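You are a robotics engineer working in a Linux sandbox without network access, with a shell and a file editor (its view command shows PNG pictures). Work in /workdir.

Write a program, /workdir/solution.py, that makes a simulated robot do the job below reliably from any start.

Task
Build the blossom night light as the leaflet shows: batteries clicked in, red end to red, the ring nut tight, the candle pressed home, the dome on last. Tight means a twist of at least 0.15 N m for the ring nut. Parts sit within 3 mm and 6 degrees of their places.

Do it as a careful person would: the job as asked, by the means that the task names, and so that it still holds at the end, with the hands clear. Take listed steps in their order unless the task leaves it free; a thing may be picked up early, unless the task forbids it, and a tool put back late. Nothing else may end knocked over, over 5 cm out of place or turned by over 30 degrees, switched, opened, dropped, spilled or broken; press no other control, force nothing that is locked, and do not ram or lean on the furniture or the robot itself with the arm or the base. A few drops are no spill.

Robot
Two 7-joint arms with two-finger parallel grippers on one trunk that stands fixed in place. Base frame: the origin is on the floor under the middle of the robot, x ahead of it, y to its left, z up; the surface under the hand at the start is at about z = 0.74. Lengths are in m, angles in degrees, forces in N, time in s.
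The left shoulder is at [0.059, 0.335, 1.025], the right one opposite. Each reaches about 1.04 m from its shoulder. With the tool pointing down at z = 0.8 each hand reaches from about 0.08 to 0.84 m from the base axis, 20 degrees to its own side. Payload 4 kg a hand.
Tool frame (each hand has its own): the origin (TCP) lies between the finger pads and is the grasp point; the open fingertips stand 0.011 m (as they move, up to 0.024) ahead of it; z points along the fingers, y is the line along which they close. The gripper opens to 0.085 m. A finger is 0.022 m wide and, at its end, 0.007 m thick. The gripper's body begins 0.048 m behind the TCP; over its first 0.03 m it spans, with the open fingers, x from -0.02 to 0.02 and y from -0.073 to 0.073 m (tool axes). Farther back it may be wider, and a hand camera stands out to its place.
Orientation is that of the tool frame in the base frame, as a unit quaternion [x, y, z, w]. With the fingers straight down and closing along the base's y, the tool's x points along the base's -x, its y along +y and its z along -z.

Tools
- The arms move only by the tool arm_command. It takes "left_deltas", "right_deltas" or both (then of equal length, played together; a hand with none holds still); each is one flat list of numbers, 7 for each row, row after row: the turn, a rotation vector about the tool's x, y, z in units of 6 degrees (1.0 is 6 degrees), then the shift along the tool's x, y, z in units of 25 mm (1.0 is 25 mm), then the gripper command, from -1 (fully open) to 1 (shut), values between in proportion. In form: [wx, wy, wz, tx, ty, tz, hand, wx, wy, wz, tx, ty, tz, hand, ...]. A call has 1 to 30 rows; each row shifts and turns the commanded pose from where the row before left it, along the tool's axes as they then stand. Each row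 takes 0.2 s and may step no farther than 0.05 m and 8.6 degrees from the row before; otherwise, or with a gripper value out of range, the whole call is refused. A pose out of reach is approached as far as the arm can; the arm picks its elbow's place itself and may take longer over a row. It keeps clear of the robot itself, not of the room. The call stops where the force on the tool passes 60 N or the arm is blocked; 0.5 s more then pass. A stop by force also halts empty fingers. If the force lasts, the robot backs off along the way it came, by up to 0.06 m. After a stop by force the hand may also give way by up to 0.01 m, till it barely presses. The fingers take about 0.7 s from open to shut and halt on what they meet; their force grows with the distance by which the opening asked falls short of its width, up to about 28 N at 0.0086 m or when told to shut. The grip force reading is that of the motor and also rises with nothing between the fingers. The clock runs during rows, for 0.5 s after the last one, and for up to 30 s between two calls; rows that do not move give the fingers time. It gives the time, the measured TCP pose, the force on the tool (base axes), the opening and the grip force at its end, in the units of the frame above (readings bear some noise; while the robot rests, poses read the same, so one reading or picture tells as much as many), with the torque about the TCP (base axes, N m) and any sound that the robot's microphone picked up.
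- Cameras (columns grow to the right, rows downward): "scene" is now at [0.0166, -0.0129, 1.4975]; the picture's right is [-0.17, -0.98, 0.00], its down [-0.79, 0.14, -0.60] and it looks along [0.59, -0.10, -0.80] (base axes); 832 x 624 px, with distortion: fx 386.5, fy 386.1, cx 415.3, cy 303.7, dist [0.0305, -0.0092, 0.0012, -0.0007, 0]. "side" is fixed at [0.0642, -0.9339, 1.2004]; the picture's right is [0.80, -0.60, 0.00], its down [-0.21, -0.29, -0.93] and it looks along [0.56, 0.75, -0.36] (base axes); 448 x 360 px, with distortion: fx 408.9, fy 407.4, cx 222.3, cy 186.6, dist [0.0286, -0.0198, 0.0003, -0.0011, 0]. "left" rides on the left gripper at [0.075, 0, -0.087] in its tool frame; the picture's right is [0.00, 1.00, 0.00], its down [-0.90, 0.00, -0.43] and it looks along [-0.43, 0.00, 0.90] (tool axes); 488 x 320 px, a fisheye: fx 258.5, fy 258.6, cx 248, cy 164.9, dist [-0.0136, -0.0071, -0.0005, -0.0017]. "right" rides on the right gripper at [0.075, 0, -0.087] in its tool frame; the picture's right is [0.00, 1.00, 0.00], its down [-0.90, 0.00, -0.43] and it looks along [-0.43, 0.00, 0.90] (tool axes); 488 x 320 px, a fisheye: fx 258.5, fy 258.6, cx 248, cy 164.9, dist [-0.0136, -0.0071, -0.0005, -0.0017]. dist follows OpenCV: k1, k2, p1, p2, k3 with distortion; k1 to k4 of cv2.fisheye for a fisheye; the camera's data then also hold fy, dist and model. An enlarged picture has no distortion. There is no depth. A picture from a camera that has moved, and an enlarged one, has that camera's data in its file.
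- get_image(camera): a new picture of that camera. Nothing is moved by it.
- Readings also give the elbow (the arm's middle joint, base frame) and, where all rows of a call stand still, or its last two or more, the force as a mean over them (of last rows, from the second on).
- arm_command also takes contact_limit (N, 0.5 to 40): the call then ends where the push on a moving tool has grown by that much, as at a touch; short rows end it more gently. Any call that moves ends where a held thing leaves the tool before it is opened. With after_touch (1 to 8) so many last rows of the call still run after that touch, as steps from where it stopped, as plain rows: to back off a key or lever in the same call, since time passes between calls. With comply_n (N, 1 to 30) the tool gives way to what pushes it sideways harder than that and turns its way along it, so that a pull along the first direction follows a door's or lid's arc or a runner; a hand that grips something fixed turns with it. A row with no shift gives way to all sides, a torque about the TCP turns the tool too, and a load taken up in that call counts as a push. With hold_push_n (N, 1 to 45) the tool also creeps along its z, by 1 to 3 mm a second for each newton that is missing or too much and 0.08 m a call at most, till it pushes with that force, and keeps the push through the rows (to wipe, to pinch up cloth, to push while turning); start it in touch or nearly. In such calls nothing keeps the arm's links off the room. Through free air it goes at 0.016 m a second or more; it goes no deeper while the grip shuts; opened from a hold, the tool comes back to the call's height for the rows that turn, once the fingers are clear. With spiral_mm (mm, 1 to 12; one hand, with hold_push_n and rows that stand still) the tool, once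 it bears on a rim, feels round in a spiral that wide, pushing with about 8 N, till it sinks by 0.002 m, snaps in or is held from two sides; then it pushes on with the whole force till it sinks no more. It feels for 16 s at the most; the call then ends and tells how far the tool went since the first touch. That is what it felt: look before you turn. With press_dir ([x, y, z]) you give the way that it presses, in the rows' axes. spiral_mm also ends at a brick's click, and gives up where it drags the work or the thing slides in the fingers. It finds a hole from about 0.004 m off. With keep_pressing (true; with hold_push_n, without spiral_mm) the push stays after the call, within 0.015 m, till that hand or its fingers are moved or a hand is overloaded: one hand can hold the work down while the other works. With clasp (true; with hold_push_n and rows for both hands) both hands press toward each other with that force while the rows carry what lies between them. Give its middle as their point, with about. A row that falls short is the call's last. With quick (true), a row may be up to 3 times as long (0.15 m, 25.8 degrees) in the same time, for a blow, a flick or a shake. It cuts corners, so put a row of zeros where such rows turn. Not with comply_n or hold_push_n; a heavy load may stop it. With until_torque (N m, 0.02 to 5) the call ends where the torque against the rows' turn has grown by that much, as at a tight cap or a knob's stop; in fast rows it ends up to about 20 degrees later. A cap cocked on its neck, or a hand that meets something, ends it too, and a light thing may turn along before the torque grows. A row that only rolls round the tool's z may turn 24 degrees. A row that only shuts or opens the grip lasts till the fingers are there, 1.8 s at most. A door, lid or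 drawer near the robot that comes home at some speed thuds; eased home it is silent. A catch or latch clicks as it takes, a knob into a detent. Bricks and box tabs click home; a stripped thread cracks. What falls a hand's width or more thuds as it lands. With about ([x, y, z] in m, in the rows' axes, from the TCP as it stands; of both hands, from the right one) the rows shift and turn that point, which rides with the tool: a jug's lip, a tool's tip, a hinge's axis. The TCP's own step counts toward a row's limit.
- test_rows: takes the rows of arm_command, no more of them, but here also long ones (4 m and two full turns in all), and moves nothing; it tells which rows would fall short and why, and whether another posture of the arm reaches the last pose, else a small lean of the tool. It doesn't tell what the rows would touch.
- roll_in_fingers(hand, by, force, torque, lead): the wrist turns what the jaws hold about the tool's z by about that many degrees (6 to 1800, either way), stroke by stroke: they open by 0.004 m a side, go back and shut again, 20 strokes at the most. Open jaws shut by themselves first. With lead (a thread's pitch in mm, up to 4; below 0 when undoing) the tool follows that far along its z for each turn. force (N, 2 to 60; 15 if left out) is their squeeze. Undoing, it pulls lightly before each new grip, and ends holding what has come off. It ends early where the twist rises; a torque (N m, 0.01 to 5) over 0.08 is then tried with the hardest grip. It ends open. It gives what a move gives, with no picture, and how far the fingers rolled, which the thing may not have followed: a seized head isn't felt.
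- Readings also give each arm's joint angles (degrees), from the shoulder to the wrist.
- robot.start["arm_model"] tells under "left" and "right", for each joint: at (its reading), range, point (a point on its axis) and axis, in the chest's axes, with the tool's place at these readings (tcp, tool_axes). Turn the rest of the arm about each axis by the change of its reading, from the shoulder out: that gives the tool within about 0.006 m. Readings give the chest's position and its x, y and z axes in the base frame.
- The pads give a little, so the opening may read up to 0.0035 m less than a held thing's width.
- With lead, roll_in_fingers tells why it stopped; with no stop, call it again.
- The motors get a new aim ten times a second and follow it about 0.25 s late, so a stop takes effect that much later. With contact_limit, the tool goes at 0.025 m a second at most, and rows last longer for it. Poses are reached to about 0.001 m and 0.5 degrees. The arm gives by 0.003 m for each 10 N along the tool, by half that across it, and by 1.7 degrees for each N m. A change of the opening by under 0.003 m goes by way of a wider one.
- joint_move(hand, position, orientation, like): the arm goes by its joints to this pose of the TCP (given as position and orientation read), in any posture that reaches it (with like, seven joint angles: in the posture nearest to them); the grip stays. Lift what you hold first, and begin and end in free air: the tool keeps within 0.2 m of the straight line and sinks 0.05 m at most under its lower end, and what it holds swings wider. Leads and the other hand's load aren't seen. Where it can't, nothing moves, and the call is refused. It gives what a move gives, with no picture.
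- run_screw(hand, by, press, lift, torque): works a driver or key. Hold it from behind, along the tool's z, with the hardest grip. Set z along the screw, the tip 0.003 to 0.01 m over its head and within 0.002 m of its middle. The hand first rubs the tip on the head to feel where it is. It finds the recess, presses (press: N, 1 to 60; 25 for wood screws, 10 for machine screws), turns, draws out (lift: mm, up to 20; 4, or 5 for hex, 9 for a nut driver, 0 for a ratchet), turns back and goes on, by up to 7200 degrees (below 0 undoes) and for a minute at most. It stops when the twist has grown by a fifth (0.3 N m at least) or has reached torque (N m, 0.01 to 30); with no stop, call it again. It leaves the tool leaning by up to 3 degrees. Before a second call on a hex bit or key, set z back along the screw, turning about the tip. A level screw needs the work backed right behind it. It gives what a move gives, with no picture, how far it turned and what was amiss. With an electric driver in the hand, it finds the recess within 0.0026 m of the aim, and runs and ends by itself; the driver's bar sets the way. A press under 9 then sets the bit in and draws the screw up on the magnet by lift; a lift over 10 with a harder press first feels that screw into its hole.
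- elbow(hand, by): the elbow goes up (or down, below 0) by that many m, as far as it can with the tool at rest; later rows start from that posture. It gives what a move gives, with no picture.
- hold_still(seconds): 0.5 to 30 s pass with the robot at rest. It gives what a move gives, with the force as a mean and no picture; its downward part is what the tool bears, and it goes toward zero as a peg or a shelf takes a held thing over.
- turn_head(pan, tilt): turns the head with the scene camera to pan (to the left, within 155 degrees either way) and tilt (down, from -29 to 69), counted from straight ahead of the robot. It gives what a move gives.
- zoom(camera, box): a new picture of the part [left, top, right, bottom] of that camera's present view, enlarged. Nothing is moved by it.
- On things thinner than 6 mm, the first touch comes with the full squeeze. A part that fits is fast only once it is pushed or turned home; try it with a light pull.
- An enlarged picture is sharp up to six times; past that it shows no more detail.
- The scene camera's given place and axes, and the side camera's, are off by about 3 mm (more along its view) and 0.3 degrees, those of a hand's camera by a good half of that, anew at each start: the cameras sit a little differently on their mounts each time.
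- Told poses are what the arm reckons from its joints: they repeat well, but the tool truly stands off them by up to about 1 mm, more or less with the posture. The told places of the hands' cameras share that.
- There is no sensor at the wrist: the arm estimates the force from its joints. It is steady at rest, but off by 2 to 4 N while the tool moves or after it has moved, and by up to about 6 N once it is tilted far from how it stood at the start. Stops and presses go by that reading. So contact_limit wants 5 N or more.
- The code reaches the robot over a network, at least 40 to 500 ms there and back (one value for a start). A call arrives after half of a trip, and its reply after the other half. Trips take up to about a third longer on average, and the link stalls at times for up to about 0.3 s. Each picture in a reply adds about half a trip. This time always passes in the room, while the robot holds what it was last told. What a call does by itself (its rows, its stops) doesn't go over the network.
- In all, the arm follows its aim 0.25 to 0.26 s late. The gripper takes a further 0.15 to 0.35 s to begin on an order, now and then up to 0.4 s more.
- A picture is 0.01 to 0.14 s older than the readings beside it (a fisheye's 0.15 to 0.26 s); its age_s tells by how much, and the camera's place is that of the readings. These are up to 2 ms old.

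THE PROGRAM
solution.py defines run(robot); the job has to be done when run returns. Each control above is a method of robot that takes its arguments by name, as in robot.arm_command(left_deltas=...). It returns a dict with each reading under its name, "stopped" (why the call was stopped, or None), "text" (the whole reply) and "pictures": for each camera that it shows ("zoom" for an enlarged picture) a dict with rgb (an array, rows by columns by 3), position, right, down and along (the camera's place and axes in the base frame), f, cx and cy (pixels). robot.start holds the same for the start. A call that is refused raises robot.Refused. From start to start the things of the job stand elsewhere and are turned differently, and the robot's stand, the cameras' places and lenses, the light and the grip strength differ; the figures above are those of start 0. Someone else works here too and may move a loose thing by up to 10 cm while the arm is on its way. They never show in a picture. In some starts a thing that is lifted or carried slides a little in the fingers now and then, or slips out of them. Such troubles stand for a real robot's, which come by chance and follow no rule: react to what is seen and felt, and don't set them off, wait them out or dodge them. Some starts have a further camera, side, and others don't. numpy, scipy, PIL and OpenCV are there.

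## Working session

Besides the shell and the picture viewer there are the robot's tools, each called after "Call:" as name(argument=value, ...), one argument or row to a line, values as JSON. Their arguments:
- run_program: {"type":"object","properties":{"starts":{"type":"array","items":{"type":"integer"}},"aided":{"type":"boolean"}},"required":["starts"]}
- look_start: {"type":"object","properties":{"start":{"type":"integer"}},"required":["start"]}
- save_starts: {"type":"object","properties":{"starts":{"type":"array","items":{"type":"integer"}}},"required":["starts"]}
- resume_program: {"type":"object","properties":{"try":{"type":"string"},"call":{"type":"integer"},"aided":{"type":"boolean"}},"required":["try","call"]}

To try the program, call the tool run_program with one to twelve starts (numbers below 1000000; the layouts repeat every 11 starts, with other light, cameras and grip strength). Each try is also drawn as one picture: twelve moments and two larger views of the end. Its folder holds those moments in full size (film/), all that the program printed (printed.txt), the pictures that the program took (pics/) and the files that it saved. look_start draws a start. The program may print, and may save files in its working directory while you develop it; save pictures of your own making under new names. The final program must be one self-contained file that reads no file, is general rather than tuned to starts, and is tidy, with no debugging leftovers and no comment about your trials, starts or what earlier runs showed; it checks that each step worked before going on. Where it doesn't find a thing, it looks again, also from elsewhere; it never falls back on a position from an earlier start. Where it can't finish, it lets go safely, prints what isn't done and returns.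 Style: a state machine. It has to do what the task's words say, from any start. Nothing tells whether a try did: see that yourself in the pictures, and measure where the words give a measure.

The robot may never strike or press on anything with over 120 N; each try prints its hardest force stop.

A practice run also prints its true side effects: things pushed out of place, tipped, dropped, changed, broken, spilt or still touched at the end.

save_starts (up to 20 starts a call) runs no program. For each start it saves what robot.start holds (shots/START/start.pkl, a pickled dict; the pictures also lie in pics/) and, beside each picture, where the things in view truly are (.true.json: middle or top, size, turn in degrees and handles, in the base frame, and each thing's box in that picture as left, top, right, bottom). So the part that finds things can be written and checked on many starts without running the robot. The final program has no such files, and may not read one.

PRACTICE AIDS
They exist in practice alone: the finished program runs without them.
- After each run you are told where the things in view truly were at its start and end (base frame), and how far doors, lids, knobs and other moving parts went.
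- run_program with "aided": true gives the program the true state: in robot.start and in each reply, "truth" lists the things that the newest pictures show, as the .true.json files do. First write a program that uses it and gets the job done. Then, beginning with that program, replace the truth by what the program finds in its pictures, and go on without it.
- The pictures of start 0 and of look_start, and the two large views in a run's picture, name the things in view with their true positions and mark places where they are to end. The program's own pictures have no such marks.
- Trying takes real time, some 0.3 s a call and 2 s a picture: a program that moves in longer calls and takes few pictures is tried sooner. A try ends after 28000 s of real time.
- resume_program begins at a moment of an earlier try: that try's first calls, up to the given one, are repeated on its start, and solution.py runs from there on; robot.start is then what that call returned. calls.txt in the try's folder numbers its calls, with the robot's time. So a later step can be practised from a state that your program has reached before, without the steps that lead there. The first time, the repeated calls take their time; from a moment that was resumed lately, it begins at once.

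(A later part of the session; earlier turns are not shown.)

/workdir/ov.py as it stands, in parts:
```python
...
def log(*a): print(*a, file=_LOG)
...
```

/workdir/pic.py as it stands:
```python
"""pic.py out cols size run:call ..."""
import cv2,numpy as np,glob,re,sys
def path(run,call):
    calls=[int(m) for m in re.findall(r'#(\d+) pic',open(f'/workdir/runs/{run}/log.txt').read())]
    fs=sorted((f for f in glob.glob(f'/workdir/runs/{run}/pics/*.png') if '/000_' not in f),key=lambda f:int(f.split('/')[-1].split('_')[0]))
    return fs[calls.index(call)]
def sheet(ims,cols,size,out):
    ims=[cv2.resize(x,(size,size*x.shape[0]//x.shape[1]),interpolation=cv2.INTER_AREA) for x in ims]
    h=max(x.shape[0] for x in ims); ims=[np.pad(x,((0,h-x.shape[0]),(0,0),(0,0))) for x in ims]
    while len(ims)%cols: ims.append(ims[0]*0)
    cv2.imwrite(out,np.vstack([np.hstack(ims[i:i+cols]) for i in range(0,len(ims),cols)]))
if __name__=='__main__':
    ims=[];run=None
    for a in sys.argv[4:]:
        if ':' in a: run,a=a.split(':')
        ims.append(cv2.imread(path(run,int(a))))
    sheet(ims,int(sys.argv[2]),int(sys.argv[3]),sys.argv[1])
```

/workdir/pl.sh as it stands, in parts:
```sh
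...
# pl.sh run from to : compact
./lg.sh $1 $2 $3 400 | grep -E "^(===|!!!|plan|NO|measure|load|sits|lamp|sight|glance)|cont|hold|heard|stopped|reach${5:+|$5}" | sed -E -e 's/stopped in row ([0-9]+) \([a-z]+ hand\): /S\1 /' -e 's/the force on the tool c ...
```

```bash
cd /workdir && cat t_show.py t_held.py cases.py; sed -n 975,1003p runs/019_start29/log.txt | grep -E 'fit|pic'; cat src/c_vision.py
```

```text
from cases import *
"""t_show.py out cols size run:call ... : draws true base + held part"""
ims=[];run=None;allc={}
for a in sys.argv[4:]:
    if ':' in a: run,a=a.split(':')
    if run not in allc: allc[run]={c.call:c for c in cases(run)}
    c=allc[run][int(a)]; v=c.view; im=bgr(v)
    if os.environ.get('D'):
        b=c.bench()
        draw(im,v,v.hidden,(255,0,0))
        if 'deck' in b.fitted: draw(im,v,pieces_of('deck marks',b.lamp+Z*RIM_TOP))
        else: draw(im,v,pieces_of('base',b.lamp)+pieces_of('rim',b.lamp))
    ims.append(label(im,c.tag))
sheet(ims,int(sys.argv[2]),int(sys.argv[3]),sys.argv[1])
from cases import *
"""t_held.py out cols size run:call ... : draws believed held part + lamp marks"""
ims=[];run=None;allc={}
for a in sys.argv[4:]:
    if ':' in a: run,a=a.split(':')
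    if run not in allc: allc[run]={c.call:c for c in cases(run)}
    c=allc[run][int(a)]; v=c.view; im=bgr(v)
    if c.held: draw(im,v,pieces_of(c.held[0],c.tool@Pose(*c.held[1])))
    if os.environ.get('D'):
        b=c.bench()
        if 'deck' in b.fitted: draw(im,v,pieces_of('deck marks',b.lamp+Z*RIM_TOP),(255,255,0))
        else: draw(im,v,pieces_of('base marks',b.lamp),(255,255,0))
    ims.append(label(im,c.tag))
sheet(ims,int(sys.argv[2]),int(sys.argv[3]),sys.argv[1])
import pickle,build,sys,time,glob,os
exec(build.source())
from pic import path,sheet
np.set_printoptions(precision=2,suppress=True,linewidth=160)
NAME = {'pink': 'blossom pick', 'yellow': 'blossom pick', 'leaf': 'leaf pick', 'battery': 'battery', 'nut': 'ring nut', 'candle': 'electric candle', 'deck': 'deck', 'dome': 'dome', 'base': 'lamp base'}
MID = {'pink': 25.5, 'yellow': 25.5, 'leaf': 22, 'battery': 0, 'nut': 5.5, 'candle': 42.5, 'deck': 11, 'dome': 77.5, 'base': 32}
def fv(v, k=1000, d=1): return '[' + ' '.join(f'{x*k:.{d}f}' for x in v) + ']'
class Case:
    def __init__(s,run,d): s.__dict__.update(d); s.run=run; s.d=d; s.tool=Pose(*d['tool']); s.lamp=d['lamp'] and Pose(*d['lamp'])
    @property
    def view(s):
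        rgb=cv2.imread(path(s.run,s.call))[:,:,::-1]
        v=View(np.maximum(rgb,1).astype(np.float32)/255/s.balance,Pose(*s.pose),s.f,s.c)
        v.hidden=[s.tool(p) for p in finger_pieces(s.opening+(2*MM if s.held else 0))] if s.cam!='scene' else s.hidden
        return v
    def true(s,kind,near=None):
        ts=[t for t in s.truth if t['name']==NAME[kind]]
        if not ts: return None
        return min(ts,key=lambda t:norm(np.array(t['centre'])-(s.point if near is None else near)))
    def truepose(s,kind,near=None):
        t=s.true(kind,near)
        if t is None: return None
        c=np.array(t['centre'])
        if kind=='battery': return Pose(c,turn(Z,t['yaw']+90+180*(t['tilt']>90))@turn(Y,90))
        return upright(c-Z*MID[kind]*MM,t['yaw'])
    def bench(s):
        b=Bench.__new__(Job); b.lamp=s.lamp; b.boards={k:Pose(*p) for k,p in s.boards.items()}
        b.fitted={k:Thing(t[0],Pose(*t[1])) for k,t in s.fitted.items()}; b.loose=[Thing(k,Pose(*p)) for k,p in s.loose]; return b
    @property
    def tag(s): return f'{s.run[1:3]}s{s.run[9:]}#{s.call}'
def cases(pattern,why=None):
    out=[]
    for r in sorted(glob.glob('/workdir/runs/'+pattern)):
        if not os.path.exists(r+'/cases.pkl'): continue
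        f=open(r+'/cases.pkl','rb')
        while True:
            try: d=pickle.load(f)
            except Exception: break
            c=Case(os.path.basename(r),d)
            if why is None or why in c.why: out.append(c)
    return out
def bgr(view,gain=None):
    g=gain or 0.9/np.percentile(view.rgb.max(2),98)
    return np.ascontiguousarray((np.clip(view.rgb*g,0,1)**.8*255).astype(np.uint8)[:,:,::-1])
def draw(im,view,pieces,col=(0,255,255)):
    for p in pieces: cv2.polylines(im,[cv2.convexHull((view.project(p)*16).round().astype(np.int32))],True,col,1,cv2.LINE_AA,4)
    return im
def label(im,t): cv2.putText(im,t,(3,14),0,.5,(255,255,255),1,cv2.LINE_AA); return im
  #507 pic scene
  #509 pic scene
# ------------------------------------------------------------------------------------------------------ vision

# Hue and saturation ranges, in a picture balanced so that the table is grey.
COLOURS = {
    'pink': (-34, -2, 0.22, 0.75), 'red': (-4, 9, 0.52, 2), 'walnut': (9, 25, 0.24, 0.92), 'pine': (25, 35, 0.26, 0.57),
    'gold': (34, 52, 0.47, 2), 'lime': (56, 125, 0.14, 2), 'green': (70, 125, 0.22, 2), 'cream': (18, 52, 0.1, 0.34),
    'flame': (28, 44, 0.57, 2), 'paper': (-40, 45, 0.045, 0.16), 'wood': (-15, 26, 0.11, 0.92),
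}
GOLDEN = {'gold', 'brass', 'flame'}


def ramp(value, width):
    return np.clip(value / width + 0.5, 0, 1)


def blur(image, sigma):
    return cv2.GaussianBlur(image, (0, 0), sigma)


class View:
    """A colour-balanced picture without distortion. Its pose has x to the right, y down and z along the view."""

    def __init__(self, rgb, pose, focal, centre):
        self.rgb, self.pose, self.focal, self.centre = rgb, pose, focal, np.asarray(centre, float)
        self.size = rgb.shape[1::-1]
        self.masks = {}
        self.hidden = []

    @property
    def matrix(self):
        return vec([self.focal, 0, self.centre[0]], [0, self.focal, self.centre[1]], [0, 0, 1]) @ self.pose.R.T

    def project(self, points):
        local = (np.asarray(points) - self.pose.p) @ self.pose.R
        return self.focal * local[..., :2] / np.maximum(local[..., 2:], MM) + self.centre

    def ray(self, pixel):
        return unit(self.pose.R @ vec(*(np.asarray(pixel) - self.centre), self.focal))

    def at_height(self, pixel, height):
        ray = self.ray(pixel)
        return self.pose.p + ray * (height - self.pose.p[2]) / ray[2]

    def shows(self, points, margin=0):
        pixels = self.project(points)
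        return np.all((pixels > margin) & (pixels < np.array(self.size) - margin), axis=-1)

    def redrawn(self, rotation, focal, centre, size):
        """The same picture as another camera at the same place would take it; black where nothing is seen."""
        other = View(np.zeros((size[1], size[0], 3), np.float32), Pose(self.pose.p, rotation), focal, centre)
        source = blur(self.rgb, 0.5 * self.focal / focal) if self.focal > 1.3 * focal else self.rgb
        other.hidden = self.hidden
        other.rgb = cv2.warpPerspective(source, other.matrix @ np.linalg.inv(self.matrix), tuple(size))
        return other

    def patch(self, point, radius, pixels):
        """A square view aimed at a point."""
        sight = point - self.pose.p
        return self.redrawn(swing(self.pose.axis, sight) @ self.pose.R, pixels / 2 * norm(sight) / radius,
                            [(pixels - 1) / 2] * 2, (pixels, pixels))

    def overhead(self, middle, half, step):
        """The level plane through a point as a map with x up and y to the left."""
        size = (int(2 * half[1] / step), int(2 * half[0] / step))
        offset = (middle - self.pose.p) / step
        centre = (np.array(size) - 1) / 2 + vec(offset[1], offset[0])
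        return self.redrawn(np.column_stack([-Y, -X, -Z]), -offset[2], centre, size)

    def mask(self, colour):
        """How well each pixel fits a colour, from 0 to 1."""
        if not self.masks:
            hue, saturation, value = cv2.split(cv2.cvtColor(blur(self.rgb, 0.7), cv2.COLOR_RGB2HSV))
            seen = cv2.erode((self.rgb.max(2) > 0).astype(np.float32), np.ones((5, 5)))
            self.masks = {'hue': (hue + 90) % 360 - 90, 'saturation': saturation * value / (value + 0.004),
                          'value': value, 'seen': seen}
        if colour not in self.masks:
            self.masks[colour] = self.classify(colour).astype(np.float32) * self.masks['seen']
        return self.masks[colour]

    def classify(self, colour):
        hue, saturation, value = (self.masks[name] for name in ('hue', 'saturation', 'value'))
        if colour == 'grey':
            return ramp(0.09 - saturation, 0.04) * (1 - self.mask('dark'))
        if colour == 'slate':
            return ramp(0.085 - saturation, 0.04)
        if colour == 'dark':
            return ramp(0.5 - self.shade(40 * MM), 0.15) * ramp(0.35 - saturation, 0.15)
        if colour == 'pit':
            return ramp(0.68 - self.shade(9 * MM), 0.25)
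        if colour == 'brass':
            glare = ramp(value - max(0.93, 1.4 * np.median(value)), 0.06) * ((saturation < 0.12) | (abs(hue - 45) < 20))
            return np.maximum(self.mask('gold'), glare)
        low, high, pale, vivid = COLOURS[colour]
        softness = min(0.07, pale)
        if colour == 'green':
            # A pick's green is deeper or bluer than the deck's, which turns yellower where shade deepens it.
            pale = np.maximum(0.48 - 0.02 * (hue - 80), pale)
        in_hue = ramp(np.minimum(hue - low, high - hue), 3)
        return in_hue * ramp(np.minimum(saturation - pale, vivid - saturation), softness)

    def shade(self, width):
        """Each pixel's brightness as a share of that around it, for dark spots up to a width."""
        size = int(width * self.focal * max(-self.pose.axis[2], 0.6) / max(self.pose.p[2] - TABLE - 0.03, 0.08)) | 1
        value = self.masks['value']
        return value / (cv2.morphologyEx(blur(value, 1), cv2.MORPH_CLOSE, np.ones((size, size))) + 1e-3)

    def blobs(self, colour, least, most, skip=None):
        """Pixel centres of the patches of a colour whose area on the table is in a range (mm²), largest first."""
        mask = (self.mask(colour) > 0.5) & ~self.outline(self.hidden)
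        mask = cv2.morphologyEx((mask if skip is None else mask & ~skip).astype(np.uint8), cv2.MORPH_CLOSE,
                                np.ones((3, 3)))
        _, _, stats, centres = cv2.connectedComponentsWithStats(mask)
        areas = stats[1:, cv2.CC_STAT_AREA] * ((self.pose.p[2] - TABLE) / self.focal / MM) ** 2
        return [centres[i + 1] for i in np.argsort(-areas) if least <= areas[i] <= most]

    def outline(self, pieces, grow=0):
        """The pixels covered by convex pieces, each given as points in the room."""
        canvas = np.zeros(self.size[::-1], np.uint8)
        for points in pieces:
            cv2.fillConvexPoly(canvas, cv2.convexHull(self.project(points).round().astype(np.int32)), 1)
        return cv2.dilate(canvas, np.ones((2 * grow + 1,) * 2)) > 0


def pieces_of(kind, pose):
    return [pose(points) for _, points in SHAPES[kind]]


def hull_of(kind, pose, like=None):
    """The pieces of a thing, or only those that may be taken for some colour, made a little larger."""
    return [np.vstack([pose(points) + d * 2 * MM for d in (X, -X, Y, -Y)])
            for colour, points in SHAPES[kind] if like in (None, colour) or {like, colour} <= GOLDEN]


def stitched(views):
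    """One overhead map of the table from several views out of the same place."""
    maps = [view.overhead(vec(0.63, -0.05, TABLE), (0.45, 0.68), MM) for view in views]
    for other in maps[1:]:
        seen = cv2.erode((other.rgb.max(2) > 0).astype(np.uint8), np.ones((5, 5))) > 0
        maps[0].rgb[seen] = other.rgb[seen]
    return maps[0]


def filled(mask, gap):
    """A soft mask with its narrow gaps and its holes closed."""
    disc = cv2.getStructuringElement(cv2.MORPH_ELLIPSE, (gap, gap))
    solid = ndimage.binary_fill_holes(cv2.morphologyEx((mask > 0.5).astype(np.uint8), cv2.MORPH_CLOSE, disc))
    return np.maximum(mask, cv2.erode(solid.astype(np.float32), np.ones((3, 3))))


class Match:
    """Compares the drawing of a thing with the colours in one view. It ignores what hidden pieces cover and, where
    other things are behind it, their colours."""

    def __init__(self, kind, view, pose, margin=12 * MM, pixels=96, hidden=(), behind=()):
        self.pieces = SHAPES[kind]
        self.colours = sorted({colour for colour, _ in self.pieces})
        self.points = np.vstack([points for _, points in self.pieces])
        self.ends = np.cumsum([0] + [len(points) for _, points in self.pieces])
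        self.middles = np.array([points.mean(0) for _, points in self.pieces])
        middle = (self.points.min(0) + self.points.max(0)) / 2
        radius = np.linalg.norm(self.points - middle, axis=1).max() + margin
        self.view = view.patch(pose(middle), radius, 2 * pixels)
        self.step = radius / pixels * 2
        self.kind, self.pixels = kind, pixels
        masks = [self.view.mask(colour) for colour in self.colours]
        if kind not in ('nut', 'dome'):
            open_work = ('green', 'pit', 'wood') if kind == 'lamp' else ('green', 'pit')
            masks = [mask if colour in open_work else filled(mask, 7) for colour, mask in zip(self.colours, masks)]
        seen = self.view.mask('seen') * ~self.view.outline([*hidden, *view.hidden], 2)
        alike = [[piece for thing in behind for piece in hull_of(thing.kind, thing.pose, colour)] for colour in self.colours]
        self.seen = self.shrink(np.dstack([seen * ~self.view.outline(pieces, 2) for pieces in alike]))
        self.observed = self.shrink(np.dstack(masks)) * self.seen

    def shrink(self, image):
        small = cv2.resize(image.astype(np.float32), (self.pixels,) * 2, interpolation=cv2.INTER_AREA)
        return small.reshape(self.pixels, self.pixels, -1)

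    def draw(self, pose):
        corners = (self.view.project(pose(self.points)) * 16).round().clip(-1e6, 1e6).astype(np.int32)
        canvas = np.zeros((2 * self.pixels, 2 * self.pixels, len(self.colours)), np.uint8)
        for i in np.argsort(-np.linalg.norm(pose(self.middles) - self.view.pose.p, axis=1)):
            paint = [255 * (colour == self.pieces[i][0]) for colour in self.colours]
            cv2.fillConvexPoly(canvas, cv2.convexHull(corners[self.ends[i]:self.ends[i + 1]]), paint, cv2.LINE_8, 4)
        return self.shrink(canvas) / 255 * self.seen

    def misfit(self, pose, sigma):
        return blur(self.draw(pose) - self.observed, sigma).ravel()

    def doubt(self, pose, sigma):
        """The misfit that is to be expected from an outline that is off by a third of a millimetre."""
        edges = np.gradient(blur(self.draw(pose), sigma), axis=(0, 1))
        return norm(np.ravel(edges)) * 0.25 * MM / self.step

    def score(self, pose):
        """1 where the drawing covers its colours and nothing else, 0 where it is beside them."""
        drawn = self.draw(pose)
        near = cv2.dilate(drawn.max(2), np.ones((7, 7)))[..., None]
        return float(np.minimum(drawn, self.observed).sum() / (np.maximum(drawn, self.observed * near).sum() + 1))


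def shifts(*directions):
    """Freedoms of a fit: shifts, each as long as it is uncertain."""
    return [(np.asarray(d, float), np.zeros(3)) for d in directions]


def turns(*axes):
    """Freedoms of a fit: turns about axes, each as long (degrees) as it is uncertain."""
    return [(np.zeros(3), np.radians(a)) for a in axes]


def fit(matches, pose, freedoms, pivot=None, sigmas=(4, 4, 2, 2, 1, 1, 1)):
    """Moves a pose within its freedoms until its drawing lies on the pictures. Returns the pose and its score."""
    moves, spins = (np.array(part) for part in zip(*freedoms))
    pivot = pose.p if pivot is None else pivot
    lever = np.linalg.norm(pose(matches[0].points) - pivot, axis=1).max()
    probes = matches[0].step / (np.linalg.norm(moves, axis=1) + lever * np.linalg.norm(spins, axis=1))

    def moved(amounts):
        return pose.turned(cv2.Rodrigues(amounts @ spins)[0], pivot) + amounts @ moves

    def misfit(amounts, sigma):
        return np.concatenate([match.misfit(moved(amounts), sigma) for match in matches] + [doubt * amounts])

    amounts = np.zeros(len(freedoms))
    for sigma in sigmas:
        doubt = max(match.doubt(moved(amounts), sigma) for match in matches) + 0.1
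        error = misfit(amounts, sigma)
        slopes = np.array([(misfit(amounts + probe, sigma) - misfit(amounts - probe, sigma)) / (2 * probe.sum())
                           for probe in np.diag(probes * max(0.6, sigma / 2))])
        step = -np.linalg.solve(slopes @ slopes.T, slopes @ error)
        amounts = min((amounts + k * step for k in (0, 0.5, 1, 1.7)), key=lambda a: norm(misfit(a, sigma)))
    return moved(amounts), float(np.mean([match.score(moved(amounts)) for match in matches]))


def sliding(reach=20 * MM, yaw=0):
    """Freedoms of a thing that stays on its support."""
    return shifts(X * reach, Y * reach) + (turns(Z * yaw) if yaw else [])
```

```bash
cd /workdir && OMP_NUM_THREADS=1 python3 t_held.py v/a.png 4 300 019_start29:482 483 507 509 && ls -la v/a.png
```

```text
-rw-r--r-- 1 agent agent 413650 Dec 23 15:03 v/a.png
```

View /workdir/v/a.png

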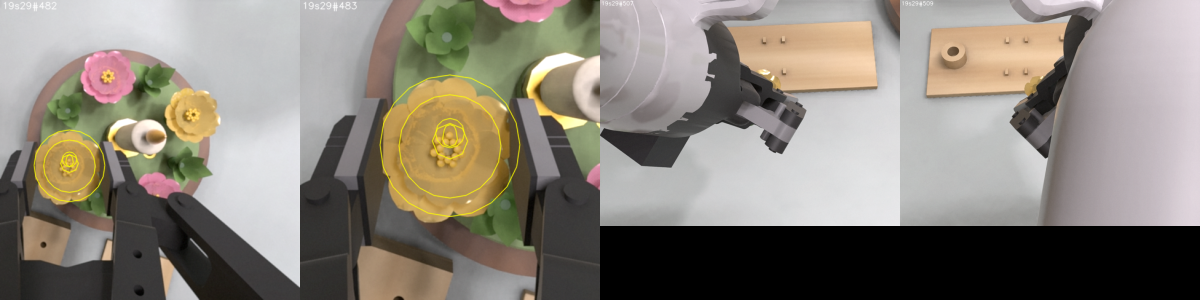

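```bash
cd /workdir && f() { sed -n "$2,$3p" runs/019_start$1/log.txt | grep -v -e ' pic ' -e '^    fit' | sed -e 's/  */ /g' -e 's/ j7 [^ ]*//' -e 's/; the commanded.*//' -e 's/stopped in row.*asked/touch/' | cut -c1-170; }; echo 26; f 26 783 860 | grep -vE '^ (pink|base)'; echo 27; f 27 1030 1075 | grep -vE '^ (pink|base)'
```

```text
26
measure 0s dome [681.4 -454.4 817.5] y0.0 t0.0 h0 ERR [-0.6 -0.4 0.5] true y-98 t0
plan dome [681 -454 740] t0 right c0.1 w27 take f30 l0 -> lamp f60 l0 0s
 #371 556s r4 [681.6 -454.7 932.7] f30 l0 op41.5 F[1 -0 0] 
 #372 558s r2 [681.4 -454.4 897.2] f30 l0 op41.5 F[-1 0 1] cont8 
 #373 560s r1 [681.3 -454.1 897.5] f30 l0 op26.9 F[-1 0 -0] 
load True dome [681.3 -454.7 818.7] y0.0 t0.4 h94 ERR [-0.7 -0.7 0.7] true y-98 t0 in [-0.2 0.2 78.8] [0.1 -0.2] TRUEin [0.7 -0.0 79.5]
 #375 562s r5 [681.4 -454.1 943.4] f30 l0 op26.9 F[0 -0 -2] 
glance 0s base [577.0 -201.8 772.0] y-108.0 t0.0 h0 ERR [1.0 1.2 0.0] true y-108 t0
 #377 566s r16 [577.5 -201.9 1051.2] f60 l0 op26.9 F[-0 0 -2] 
lamp 0s base [578.4 -204.1 772.0] y-108.0 t0.0 h0 ERR [2.4 -1.1 0.0] true y-108 t0 | deck [578.4 -204.1 781.0] y-108.0 t0.0 h0 ERR [1.4 -1.1 0.0] true y-108 t0
load True dome [577.4 -201.6 972.2] y29.7 t0.2 h-68 ERR [-0.6 -0.6 0.2] true y-68 t0 in [-0.2 0.1 79.0] [0.1 -0.1] TRUEin [0.7 0.3 79.2]
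 #380 568s r2 [578.3 -204.5 1026.8] f60 l0 op26.9 F[0 -1 -2] cont10 
 #381 574s r27 [578.9 -203.8 936.7] f60 l0 op26.9 F[-0 1 -2] cont5 touch
 #382 576s r9 [578.6 -203.8 1061.2] f60 l0 op26.9 F[-1 1 -2] 
!!! Hitch('the dome does not go down')
=== recover at 576s call 382
 #383 580s r17 [428.6 -669.3 1032.8] f-40 l0 op26.9 F[0 -0 -2] 
 #384 581s r1 [429.8 -670.0 1030.0] f-40 l0 op26.9 F[-0 -0 -2] 
survey 3s boards {'rack': ('[650.1 45.6 740.0]', 90.0), 'rest': ('[533.4 50.3 740.0]', 88.3), 'leaflet': ('[772.0 -199.1 740.0]', -0.3)} 
=== fit_dome at 581s call 390
glance 0s base [577.6 -203.3 772.0] y-108.0 t0.0 h0 ERR [1.6 -0.3 0.0] true y-108 t0
 #392 590s r19 [577.8 -202.8 1050.9] f60 l0 op26.9 F[-1 1 -1] 
lamp 0s base [576.9 -204.3 772.0] y-108.0 t0.0 h0 ERR [0.9 -1.3 0.0] true y-108 t0 | deck [576.9 -204.3 781.0] y-108.0 t0.0 h0 ERR [-0.1 -1.3 0.0] true y-108 t0
load True dome [577.2 -203.4 972.3] y29.8 t0.8 h44 ERR [0.2 -0.4 1.3] true y-68 t1 in [-1.1 -0.4 78.6] [1.0 0.3] TRUEin [-0.9 -0.8 79.9]
 #395 592s r2 [576.5 -205.3 1025.6] f60 l1 op26.9 F[0 0 -2] cont10 
 #396 598s r26 [578.1 -203.5 936.6] f60 l1 op26.9 F[-0 -0 -2] cont5 touch
 #397 600s r9 [577.2 -203.8 1061.5] f60 l1 op26.9 F[0 -1 -2] 
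!!! Hitch('the dome does not go down')
=== recover at 600s call 397
 #398 604s r17 [429.6 -669.7 1028.2] f-40 l0 op26.9 F[0 -0 -3] 
survey 4s boards {'rack': ('[650.1 45.6 740.0]', 90.0), 'rest': ('[533.5 50.4 740.0]', 88.3), 'leaflet': ('[771.8 -198.9 740.0]', -0.2)} 
 #405 614s r22 [393.9 -109.5 940.6] f34 l1 op26.9 F[-0 -1 -0] 
 #406 614s r1 [392.9 -109.7 937.6] f34 l0 op26.9 F[-0 -1 -1] 
 #407 616s r2 [392.1 -109.2 911.9] f35 l0 op26.9 F[-0 -1 -1] cont10 
 #408 618s r5 [392.4 -109.3 897.9] f34 l0 op26.9 F[1 -1 -1] cont6 touch
 #409 619s r1 [392.6 -109.3 898.1] f34 l0 op34.3 F[0 -1 1] 
 #410 621s r5 [392.0 -109.2 948.1] f34 l0 op34.3 F[-0 -1 -0] 
 #411 624s r12 [432.2 -670.5 948.5] f-40 l0 op34.3 F[0 1 -1] 
 #412 625s r1 [430.5 -669.8 949.5] f-40 l0 op34.3 F[0 0 -1] 
survey 3s boards {'rack': ('[650.1 45.6 740.0]', 90.0), 'rest': ('[533.5 50.6 740.0]', 88.4), 'leaflet': ('[771.7 -198.8 740.0]', -0.3)} 
 dome [392.3 -108.5 817.5] y0.0 t0.0 h0 ERR [-0.7 0.5 0.5] true y-94 t0 s1.00 
=== fit_dome at 625s call 418
plan dome [392 -109 740] t0 right c0.0 w27 take f60 l0 -> lamp f30 l0 0s
 #419 632s r14 [391.1 -110.1 960.0] f-10 l0 op84.7 F[1 -0 0] 
27
load True dome [693.3 -411.5 818.7] y-0.1 t0.4 h144 ERR [0.3 -0.5 0.7] true y-97 t0 in [0.2 0.4 79.5] [-0.1 -0.3] TRUEin [0.1 -0.2 80.2]
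 #542 886s r5 [692.2 -410.5 943.1] f30 l0 op26.8 F[0 1 -0] 
glance 0s base [587.7 -105.0 772.0] y-111.4 t0.0 h0 ERR [1.7 -0.0 0.0] true y-111 t0
 #544 891s r18 [586.9 -105.3 1052.1] f60 l0 op26.8 F[-1 0 -2] 
lamp 0s base [587.4 -105.2 772.0] y-111.4 t0.0 h0 ERR [1.4 -0.2 0.0] true y-111 t0 | deck [587.4 -105.2 781.0] y-111.4 t0.0 h0 ERR [1.4 -1.2 0.0] true y-111 t0
load True dome [586.8 -105.9 970.8] y30.2 t0.4 h93 ERR [0.8 0.1 0.8] true y-70 t0 in [0.0 0.6 81.3] [-0.0 -0.5] TRUEin [-0.5 -0.1 82.1]
 #547 894s r2 [587.7 -105.2 1028.2] f60 l0 op26.8 F[0 -2 -1] cont10 
 #548 899s r26 [587.4 -104.8 945.6] f60 l0 op26.8 F[-0 -1 -0] cont5 touch
 #549 902s r9 [587.0 -105.3 1070.2] f60 l0 op26.8 F[-1 -0 -1] 
!!! Hitch('the dome does not go down')
=== recover at 902s call 549
 #550 906s r20 [427.7 -668.4 1029.6] f-40 l0 op26.8 F[0 0 -2] 
 #551 908s r1 [430.6 -670.7 1029.9] f-40 l0 op26.8 F[0 -1 -2] 
survey 3s boards {'rack': ('[635.2 134.0 740.0]', 92.5), 'rest': ('[515.7 144.7 740.0]', 90.0), 'leaflet': ('[772.0 -99.5 740.0]', -0.0)} 
=== fit_dome at 908s call 557
glance 0s base [588.4 -104.9 772.0] y-111.4 t0.0 h0 ERR [2.4 0.1 0.0] true y-111 t0
 #559 918s r22 [587.3 -104.8 1055.1] f60 l1 op26.8 F[-1 -0 -2] 
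lamp 0s base [587.4 -105.2 772.0] y-111.4 t0.0 h0 ERR [1.4 -0.2 0.0] true y-111 t0 | deck [587.4 -105.2 781.0] y-111.4 t0.0 h0 ERR [1.4 -1.2 0.0] true y-111 t0
load True dome [584.3 -103.1 970.4] y29.9 t2.7 h-29 ERR [0.3 -0.1 0.4] true y-73 t3 in [-0.3 -2.7 84.7] [0.2 2.1] TRUEin [-0.4 -2.9 85.1]
 #562 921s r2 [587.3 -105.1 1031.6] f60 l2 op26.8 F[-1 -2 -2] cont10 
 #563 927s r26 [586.6 -103.8 932.1] f60 l2 op26.8 F[-0 -0 0] cont5 touch
 #564 928s r1 [586.6 -103.9 932.2] f60 l2 op33.5 F[-0 0 -0] 
 #565 930s r5 [585.9 -103.3 992.4] f60 l2 op33.5 F[-2 -1 -1] 
=== finish at 930s call 565
 #566 934s r16 [428.2 -669.8 952.2] f-40 l0 op33.5 F[0 -1 0] 
 #567 935s r1 [430.9 -670.0 949.5] f-40 l0 op33.5 F[-1 0 -0] 
```

```bash
cd /workdir && f() { sed -n "$2,$3p" runs/019_start$1/log.txt | grep -v -e ' pic ' -e '^    fit' | sed -e 's/  */ /g' -e 's/ j7 [^ ]*//' -e 's/; the commanded.*//' -e 's/stopped in row.*asked/touch/' | cut -c1-170; }; echo 22; f 22 780 942 | grep -E '^(plan|load|sight|NO|!!!|meas| yellow|lamp)|left|thud' ; f 22 898 914 | tail -4; grep -n 'pic' runs/019_start22/log.txt | awk -F: '$1>780 && $1<945' | awk '{printf "%s%s ",$2,substr($4,1,1)}'; echo; echo 28;  f 28 712 832 | grep -E '^(plan|load|sight|NO|!!!|meas| pink|rack)|left|thud'
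```

```text
22
plan yellow [416 70 742] t70 left c11.2 w40 take f180 l32 -> lamp ('pick', 5) f-72 l38 3s
measure 0s yellow [390.1 70.6 751.4] y177.5 t70.0 h177 ERR [-1.9 0.6 0.4] true y-45 t70
plan yellow [414 70 743] t70 left c11.3 w40 take f177 l32 -> lamp ('pick', 5) f-72 l38 2s
load True yellow [391.4 72.9 751.5] y177.3 t70.2 h178 ERR [-1.6 -0.1 -0.5] true y-55 t69 in [-15.6 2.0 29.8] [35.3 -0.1] TRUEin [-17.2 2.2 30.2]
lamp 0s base [644.6 -199.3 772.0] y-104.3 t0.0 h0 ERR [-0.4 0.7 0.0] true y-105 t0 | deck [644.6 -199.3 781.0] y-104.3 t0.0 h0 ERR [-1.4 1.7 0.0] true y-105 t0
load True yellow [689.4 -170.6 833.7] y-71.8 t2.3 h-71 ERR [1.4 2.4 -0.3] true y73 t10 in [-18.4 2.0 28.8] [37.0 -0.1] TRUEin [-16.7 4.1 29.8]
sight yellow [356.1 31.8 918.1] y51.0 t2.0 h-152 ERR [-1.9 0.8 -0.9] true y-164 t11 [35.2 -1.0] TRUEin [-16.6 4.4 29.2]
lamp 0s base [644.1 -200.0 772.0] y-104.3 t0.0 h0 ERR [-0.9 -0.0 0.0] true y-105 t0 | deck [644.1 -200.0 781.0] y-104.3 t0.0 h0 ERR [-1.9 1.0 0.0] true y-105 t0
load True yellow [687.0 -173.1 835.7] y-72.0 t0.3 h-54 ERR [1.0 1.9 -0.3] true y73 t10 in [-17.6 2.3 28.9] [35.3 -1.0] TRUEin [-16.2 3.8 29.5]
lamp 1s base [644.4 -199.3 772.0] y-118.3 t0.0 h0 ERR [-0.6 0.7 0.0] true y-105 t0 | deck [644.4 -199.3 781.0] y-118.3 t0.0 h0 ERR [-1.6 1.7 0.0] true y-105 t0
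load True yellow [686.7 -173.5 836.1] y-71.9 t1.0 h-67 ERR [0.7 2.5 0.1] true y73 t10 in [-17.9 2.2 28.2] [36.0 -1.2] TRUEin [-16.2 3.6 29.5]
!!! Hitch('the yellow pick does not find its hole')
!!! Hitch('the yellow left the fingers')
 #481 726s l1 [692.5 -175.6 956.9] f-87 l39 op38.7 F[1 -1 -1] heard: thud
NO PLAN yellow [628.8 -156.1 782.7] 10s
!!! Hitch('no hand can get at the part')
 base [647.3 -200.2 772.0] y-118.3 t0.0 h0 ERR [2.3 -0.2 0.0] true y-105 t0 s1.00
=== fit_blossom at 716s call 479
 #480 725s l30 [692.9 -175.9 957.6] f-87 l39 op31.5 F[0 -0 0] 
!!! Hitch('the yellow left the fingers')
yellow7 #381l #383l yellow7 #387l #391l #392l #416s #418s #421l #422l #446l #447l Hitch('thep #474s #475s #476s #477s #478s #479s #483s #484s #485s #486s #487s #488s #489s #490s #491s #492s #493s #494s #497r #499s 
28
 pink [882.7 279.9 751.4] y104.2 t70.0 h104 ERR [0.7 0.9 0.4] true y151 t70 s0.79 
 pink [657.5 296.4 765.5] y0.0 t0.0 h0 ERR [-39.5 -18.6 -0.5] true y-142 t180 s0.63 
plan pink [657 296 740] t0 left c3.6 w40 take f-90 l16 -> lamp ('pick', 6) f-174 l16 1s
measure 1s pink [696.0 329.0 737.4] y-100.6 t62.0 h-87 ERR [-1.0 14.0 -28.6] true y-142 t180
plan pink [695 352 725] t62 left c2.6 w40 take f-87 l0 -> room f180 l8 5s
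load True pink [696.3 329.6 737.5] y-100.4 t62.2 h-88 ERR [-5.7 14.6 -30.5] true y-142 t169 in [-20.7 0.0 30.5] [50.6 -0.0] TRUEin [-6.0 -5.2 -0.1]
load True pink [451.8 9.4 781.6] y162.8 t69.9 h-180 ERR [18.8 6.4 -26.4] true y128 t164 in [-20.7 0.0 30.5] [50.6 -0.0] TRUEin [-5.7 -6.3 1.8]
plan pink [476 9 742] t70 left c11.5 w40 take f180 l32 -> lamp ('pick', 6) f18 l38 4s
measure 0s pink [454.4 25.7 738.8] y-114.4 t78.2 h-148 ERR [14.4 9.7 -27.2] true y123 t180
NO PLAN pink [475.5 39.0 733.6] 1s
NO PLAN pink [475.5 39.0 733.6] 2s
plan pink [889 257 743] t70 left c22.6 w40 take f-89 l28 -> rack f180 l46 3s
measure 0s pink [881.9 280.4 751.4] y106.7 t70.0 h107 ERR [-0.1 1.4 0.4] true y151 t70
plan pink [889 257 743] t70 left c22.4 w40 take f-87 l28 -> rack f180 l46 2s
load True pink [882.5 280.0 751.7] y106.3 t70.6 h106 ERR [0.5 1.0 0.7] true y150 t70 in [17.5 -0.7 33.8] [-41.4 -0.2] TRUEin [18.1 0.2 34.5]
rack [697.4 144.5 740.0] 89.7
load True pink [668.9 49.8 812.0] y18.1 t0.3 h-81 ERR [-2.1 -1.2 -0.0] true y36 t1 in [17.5 -0.7 33.8] [-41.4 -0.2] TRUEin [16.1 0.5 35.3]
load True pink [664.6 49.4 774.5] y17.8 t0.5 h161 ERR [-1.4 -0.6 0.5] true y36 t1 in [17.5 -0.7 33.8] [-41.4 -0.2] TRUEin [16.9 -0.1 35.1]
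plan pink [663 49 748] t0 left c3.6 w40 take f-90 l8 -> lamp ('pick', 6) f-174 l8 3s
measure 0s pink [667.1 49.6 773.5] y0.0 t1.3 h-81 ERR [0.1 -0.4 -0.5] true y36 t0
plan pink [667 50 748] t1 left c3.7 w40 take f-90 l8 -> lamp ('pick', 6) f-174 l8 1s
load True pink [667.6 49.5 773.5] y0.0 t1.7 h-54 ERR [0.6 -0.5 -0.5] true y36 t0 in [2.8 -0.2 39.8] [-6.6 -1.0] TRUEin [2.3 0.4 39.4]
load True pink [599.4 -48.3 835.4] y-84.2 t1.0 h22 ERR [0.4 -0.3 -0.6] true y-49 t2 in [3.4 -0.3 39.7] [-7.7 -0.8] TRUEin [3.6 0.0 39.1]
load True pink [598.6 -49.6 795.4] y-84.3 t0.6 h-166 ERR [-0.4 -1.6 -0.6] true y-49 t1 in [3.0 -0.2 40.1] [-7.1 -0.7] TRUEin [2.4 1.3 39.5]
NO PLAN pink [475.5 39.0 733.6] 1s
!!! Hitch('no hand can get at the part')
```

```bash
cd /workdir && cat > t_op.py <<'E'
import re,sys,glob,numpy as np
kinds=sys.argv[1].split(',')
rows=[]
for run in sorted(sum([glob.glob(f'runs/{p}*') for p in sys.argv[2:]],[])):
    try: L=open(run+'/log.txt').read().split('\n')
    except: continue
    cur=None;op=None;t=0
    for l in L:
        m=re.match(r'  #(\d+) (\d+)s \w+ .* l(\d+) op(\S+)',l)
        if m: op=float(m.group(4)); t=int(m.group(2)); lean=int(m.group(3))
        if l.startswith('plan '): cur=None
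        m=re.match(r'load \w+ (\w+) \S+ \S+ \S+ y\S+ t(\S+) .*true y\S+ t(\d+) .*TRUEin \[(.*)\]',l)
        if m and m.group(1) in kinds:
            v=np.array([float(x) for x in m.group(4).split()])
            if cur is None: cur=dict(run=run[6:8]+'_'+run[14:],t0=int(m.group(3)),op=op,v=v,t=t,n=0,lean=lean,s=''); rows.append(cur)
            else:
                cur['n']+=1
                if cur['n']==1: cur['s']=f"->{op} t{m.group(3)} dy{(v-cur['v'])[1]:+.0f} {t-cur['t']}s"
        if re.match(r"!!! Hitch\('the (\w+) left",l) and cur: cur['s']+=' OUT'; cur=None
for lying in (0,1):
    print('lying' if lying else 'standing')
    print(' | '.join(f"{r['run']} l{r['lean']} {r['op']}{r['s']}" for r in sorted(rows,key=lambda r:r['op']) if (r['t0']>30)==lying))
E
python3 t_op.py pink,yellow 016 018 019
```

```text
standing
19_30 l8 38.7->38.7 t0 dy-1 7s | 18_17 l8 38.9->38.9 t2 dy+0 7s | 18_17 l8 38.9->38.9 t3 dy-2 9s | 18_21 l8 38.9->38.9 t1 dy-0 7s | 16_12 l8 39.1 OUT | 18_13 l16 39.1->39.1 t1 dy+2 10s | 18_20 l8 39.1->39.1 t0 dy-1 7s | 19_26 l16 39.1->39.1 t0 dy-0 7s | 19_23 l8 39.2->39.2 t1 dy+0 5s | 19_23 l16 39.2->39.2 t0 dy+0 7s | 16_14 l8 39.3->39.3 t0 dy+1 7s | 18_21 l16 39.3->39.3 t1 dy-1 7s | 19_22 l16 39.3->39.3 t3 dy+0 7s | 19_24 l16 39.3->39.3 t1 dy+1 8s | 19_27 l8 39.3->39.3 t1 dy-1 7s | 19_32 l16 39.3->39.3 t2 dy-0 6s | 19_30 l8 39.6->39.6 t2 dy+1 8s | 19_32 l8 39.6->39.6 t1 dy-0 8s | 18_20 l0 39.7->39.7 t1 dy+0 6s | 18_20 l8 39.7->39.7 t2 dy+0 10s | 18_21 l8 39.7->39.7 t0 dy+1 7s | 16_14 l0 39.9 | 19_31 l16 39.9->39.9 t1 dy-1 6s | 18_20 l8 40.0->40.0 t1 dy+2 7s | 19_23 l8 40.0->40.0 t1 dy+0 6s | 18_13 l8 40.3->40.3 t2 dy+1 7s | 19_26 l8 40.3->40.3 t1 dy-0 6s | 19_27 l16 40.3->40.3 t1 dy+0 6s | 19_27 l24 40.3->38.5 t7 dy+2 10s | 19_29 l8 40.3->40.3 t2 dy+0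 7s | 19_31 l32 40.3->40.3 t1 dy+1 7s | 19_32 l8 40.3->40.3 t1 dy+0 6s | 19_23 l8 40.4->38.8 t1 dy-0 7s | 19_24 l8 40.4->40.4 t1 dy+1 6s | 16_12 l8 40.5->40.5 t0 dy-0 6s | 18_15 l8 40.5->40.5 t2 dy+1 7s | 18_15 l8 40.5->40.5 t2 dy+1 5s | 19_30 l0 40.5->40.5 t2 dy+1 5s | 19_28 l8 40.6->40.6 t1 dy-0 6s | 19_28 l16 40.6->40.6 t1 dy+0 6s | 19_28 l8 40.6 OUT | 19_28 l8 40.6->40.6 t2 dy-0 6s | 16_12 l8 40.7->40.7 t2 dy-1 5s | 16_12 l16 40.7->40.0 t6 dy+1 6s | 18_21 l16 40.7->40.7 t1 dy-1 11s | 19_31 l24 40.7->38.8 t2 dy-0 8s | 16_14 l8 40.8->40.8 t0 dy+0 7s | 16_14 l8 40.8->40.8 t1 dy-0 6s | 18_13 l8 40.8->40.8 t1 dy-0 8s | 19_22 l8 40.8->40.8 t2 dy+0 6s | 19_22 l16 40.8->40.8 t0 dy-0 7s | 19_24 l8 40.8->40.8 t0 dy+0 7s | 19_26 l7 40.8->40.8 t3 dy-1 5s | 19_26 l8 40.8->40.8 t1 dy+0 6s | 19_30 l8 40.8->39.3 t1 dy-0 8s | 18_15 l8 40.9->40.9 t2 dy+1 6s | 18_15 l8 40.9->40.9 t1 dy-0 8s | 18_15 l8 40.9->40.9 t1 dy-1 7s | 18_17 l16 40.9->38.3 t10 dy-4 8s | 18_17 l16 40.9->40.9 t2 dy-1 7s | 18_17 l8 40.9->40.9 t1 dy-0 6s | 19_29 l8 40.9->40.9 t1 dy-1 5s | 19_29 l8 40.9->40.9 t1 dy-1 7s | 19_32 l16 40.9->40.9 t2 dy+0 10s
lying
19_22 l8 11.7->11.7 t70 dy-0 5s | 19_28 l0 35.8->34.6 t164 dy-1 6s | 19_27 l19 38.7->38.0 t73 dy+5 6s | 19_27 l24 38.7->37.7 t16 dy-1 6s | 19_28 l29 38.7->38.7 t1 dy+0 6s | 19_30 l8 38.7->32.7 t163 dy+6 9s | 19_22 l32 39.9->38.1 t10 dy+2 9s OUT | 18_13 l48 40.3->40.3 t0 dy+0 7s | 19_31 l32 40.3->40.3 t2 dy+0 9s | 16_12 l0 40.7->40.7 t70 dy+0 8s | 19_24 l32 40.8->40.8 t1 dy-0 6s | 19_27 l32 40.8->40.8 t1 dy+1 8s | 19_29 l24 40.9 | 19_29 l40 40.9->39.1 t11 dy-4 8s OUT | 19_29 l32 40.9 OUT
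```

```bash
cd /workdir && OMP_NUM_THREADS=1 D=1 python3 t_held.py v/a.png 4 320 019_start22:391 446 497 019_start29:439 && cat src/e_room.py && cat t_lamp.py
```

```text
# --------------------------------------------------------------------------------------------------- clearance

FINGER_WIDTH = 22 * MM
HAND_CAMERA = vec(75, 0, -87) * MM
AMPLE = 30 * MM


def tip(opening):
    """How far the fingertips stand ahead of the tool's origin."""
    return 0.0243 - 0.0571 + np.sqrt(0.0571 ** 2 - max(0.0, opening / 2 - 0.006) ** 2)


def tool_rotation(facing, pitch=0.0):
    """Fingers down with the camera on the side of a heading; a positive pitch tips them away from that side."""
    return turn(Z, facing) @ np.diag([1.0, -1.0, -1.0]) @ turn(Y, -pitch)


def finger_sections(opening):
    """Cross-sections (half width, inner y, outer y, z) of one finger and its links from the tip back."""
    pad, end = opening / 2, tip(opening)
    knuckle = -0.063 - 0.28 * opening
    return [(0.011, pad, pad + 0.0075, end), (0.011, pad, pad + 0.013, end - 0.036),
            (0.0135, pad, pad + 0.027, end - 0.0445), (0.0135, pad, pad + 0.0315, end - 0.051),
            (0.0135, 0.02, 0.061 + 0.12 * opening, knuckle)]


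def finger_pieces(opening):
    """Convex pieces, in the tool frame, of what the hand hides from its own camera."""
    sections = [[vec(sx * half, y, z) for sx in (-1, 1) for y in (inner, outer)]
                for half, inner, outer, z in finger_sections(opening)]
    link = [vec(x, y, z) for x in (-0.02, 0.02) for y, z in (
        (opening / 2, tip(opening) - 0.04), (opening / 2 + 0.015, tip(opening) - 0.04), (0.007, -0.07), (0.02, -0.07))]
    pieces = [np.array(a + b) for a, b in zip(sections, sections[1:])] + [np.array(link)]
    return [piece * vec(1, side, 1) for piece in pieces for side in (-1, 1)]


@functools.lru_cache(maxsize=None)
def outside(opening):
    """Points on the outside of the hand and the wrist in the tool frame."""
    points = []
    sections = np.array(finger_sections(opening))
    for a, b in zip(sections, sections[1:]):
        for half, inner, outer, z in np.linspace(a, b, 5):
            points += [(x, y, z) for x in np.linspace(-half, half, 4) for y in (inner, (inner + outer) / 2, outer)]
    for y, z in np.linspace((opening / 2 + 0.008, tip(opening) - 0.04), (0.013, -0.075), 5):
        points += [(x, y + dy, z) for x in (-0.02, 0.02) for dy in (-0.006, 0.006)]
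    points = np.vstack([points, np.array(points) * vec(1, -1, 1)])
    body = lathe((-62, 20), (-78, 34), (-100, 39), (-125, 39), *[(-z, 47) for z in range(150, 380, 30)])
    boxes = [block((56, 75, 94), (-15, 0, 15), (-106, -87, -68)), block((-62, -45), (-20, 0, 20), (-150, -110)),
             block((55, 85), (-50, -17, 17, 50), (-200, -160))]
    return np.vstack([points, body, *boxes])


class Room:
    """What stands on the table, as upright rings and boxes, and how far points are from it."""

    def __init__(self, things):
        self.rings, self.boxes = [], []
        for thing in things:
            self.add(thing.kind, thing.pose)
        self.rings = np.array(self.rings).reshape(-1, 5)

    def ring(self, point, outer, top, inner=-1000):
        self.rings.append([point[0], point[1], inner * MM, outer * MM, point[2] + top * MM])

    def add(self, kind, pose):
        boxes = {'rack': ((0, 0, 18), (118, 56), 0), 'rest': ((0, 0, 6), (115, 37.5), 0),
                 'leaflet': ((95, 0, 140), (100, 215), 1.4)}
        if kind in boxes:
            middle, half, slope = boxes[kind]
            self.boxes.append((Pose(pose(vec(*middle) * MM), pose.R).inverse(), vec(*half) * MM, slope))
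        if kind == 'rest':
            self.ring(pose(X * 90 * MM), 11, 20)
            for peg in block((-35, -17, 17, 35), (-18, 18), (0,)):
                self.ring(pose(peg), 3, 10)
        elif kind == 'base':
            self.ring(pose.p, 90, 30, inner=61)
            self.ring(pose.p, 9, 64)
            self.ring(pose(KEY), 3, 43)
            self.ring(pose(SWITCH), 12, 22)
        elif kind == 'dome':
            for outer, top in ((81, 85), (72, 112), (50, 131), (14, 155)):
                self.ring(pose.p, outer, top)
        elif kind == 'deck':
            self.ring(pose.p, 75, 10)
            self.ring(pose.p, 16, 22)
        elif kind == 'nut':
            self.ring(pose.p, 16, 11)
        elif kind in BEADS:
            for height, radius in BEADS[kind]:
                self.ring(pose(Z * height * MM), radius, radius * np.sin(np.radians(pose.tilt)))

    def hand_clearance(self, tool, opening):
        """The hand's distance from the things and, but for its fingertips, from the table."""
        points = outside(round(opening, 3))
        placed = tool(points)
        return min(self.clearance(placed), placed[points[:, 2] < -0.02, 2].min() - TABLE - 5 * MM)

    def clearance(self, points):
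        """The least distance, up to AMPLE, from the points to what stands on the table; negative inside."""
        least = AMPLE
        for inverse, half, slope in self.boxes:
            x, y, z = inverse(points).T
            beside = np.maximum(np.abs(x) - half[0], np.abs(y) - half[1])
            least = min(least, gap(beside, (z - slope * x) / np.hypot(1, slope)))
        low, high = points.min(0), points.max(0)
        apart = np.maximum(low[:2] - self.rings[:, :2], self.rings[:, :2] - high[:2]).max(1) - self.rings[:, 3]
        x, y, inner, outer, top = self.rings[np.maximum(apart, low[2] - self.rings[:, 4]) < least].T
        if len(top):
            points = points[points[:, 2] < top.max() + AMPLE]
            radius = np.sqrt((points[:, :1] - x) ** 2 + (points[:, 1:2] - y) ** 2)
            least = min(least, gap(np.maximum(radius - outer, inner - radius), points[:, 2:] - top))
        return least


def gap(beside, above):
    outer = np.maximum(beside, 0) ** 2 + np.maximum(above, 0) ** 2
    return float(np.sqrt(outer.min()) + min(np.maximum(beside, above).min(), 0))


# Slender parts as (height, radius) pairs in mm along their axes.
BEADS = {
    'leaf': ((3, 4), (13, 6), (24, 6), (34, 11), (44, 15.5)),
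    'pink': ((3, 4), (13, 6), (24, 4), (36, 8), (50, 20.5)),
    'yellow': ((3, 4), (13, 6), (24, 4), (36, 8), (50, 20.5)),
    'battery': ((-19, 8), (-6, 8), (6, 8), (19, 8)),
    'candle': ((6, 6), (20, 11), (34, 11), (48, 11), (62, 11), (74, 5), (85, 5)),
}


from cases import *
import cases as C
cs=[c for c in cases(sys.argv[1]) if 'watch_lamp' in c.why]
ol=C.locate
for c in cs:
    b=c.bench(); v=c.view
    load=hull_of(c.held[0],c.tool@Pose(*c.held[1])) if c.held else []
    t=c.truepose('base',c.lamp.p)
    if t is None: continue
    sc=[]
    def f2(*a,**k):
        r=ol(*a,**k); sc.append(round(r[1],2)); return r
    C.locate=f2
    seen=b.read_lamp(v,b.lamp,10,load)
    extra=''
    if seen and c.held and c.held[0] in PICKS:
        tipp=(c.tool@Pose(*c.held[1])).p; h=min(seen(HOLES['deck']+Z*RIM_TOP),key=lambda h:norm(flat(h-tipp)))
        sh,px=hole_pixels(v,[h]); extra='hole '+(fv((v.at_height(px[0],h[2])-h)[:2]) if sh else '-')
    if 'deck' not in b.fitted or extra or sc[-1]<.5: print(c.tag,c.held and c.held[0],len(b.fitted),sc,seen and (fv((seen.p-t.p)[:2])+' %.1f'%wrap(seen.yaw-t.yaw)),extra)
```

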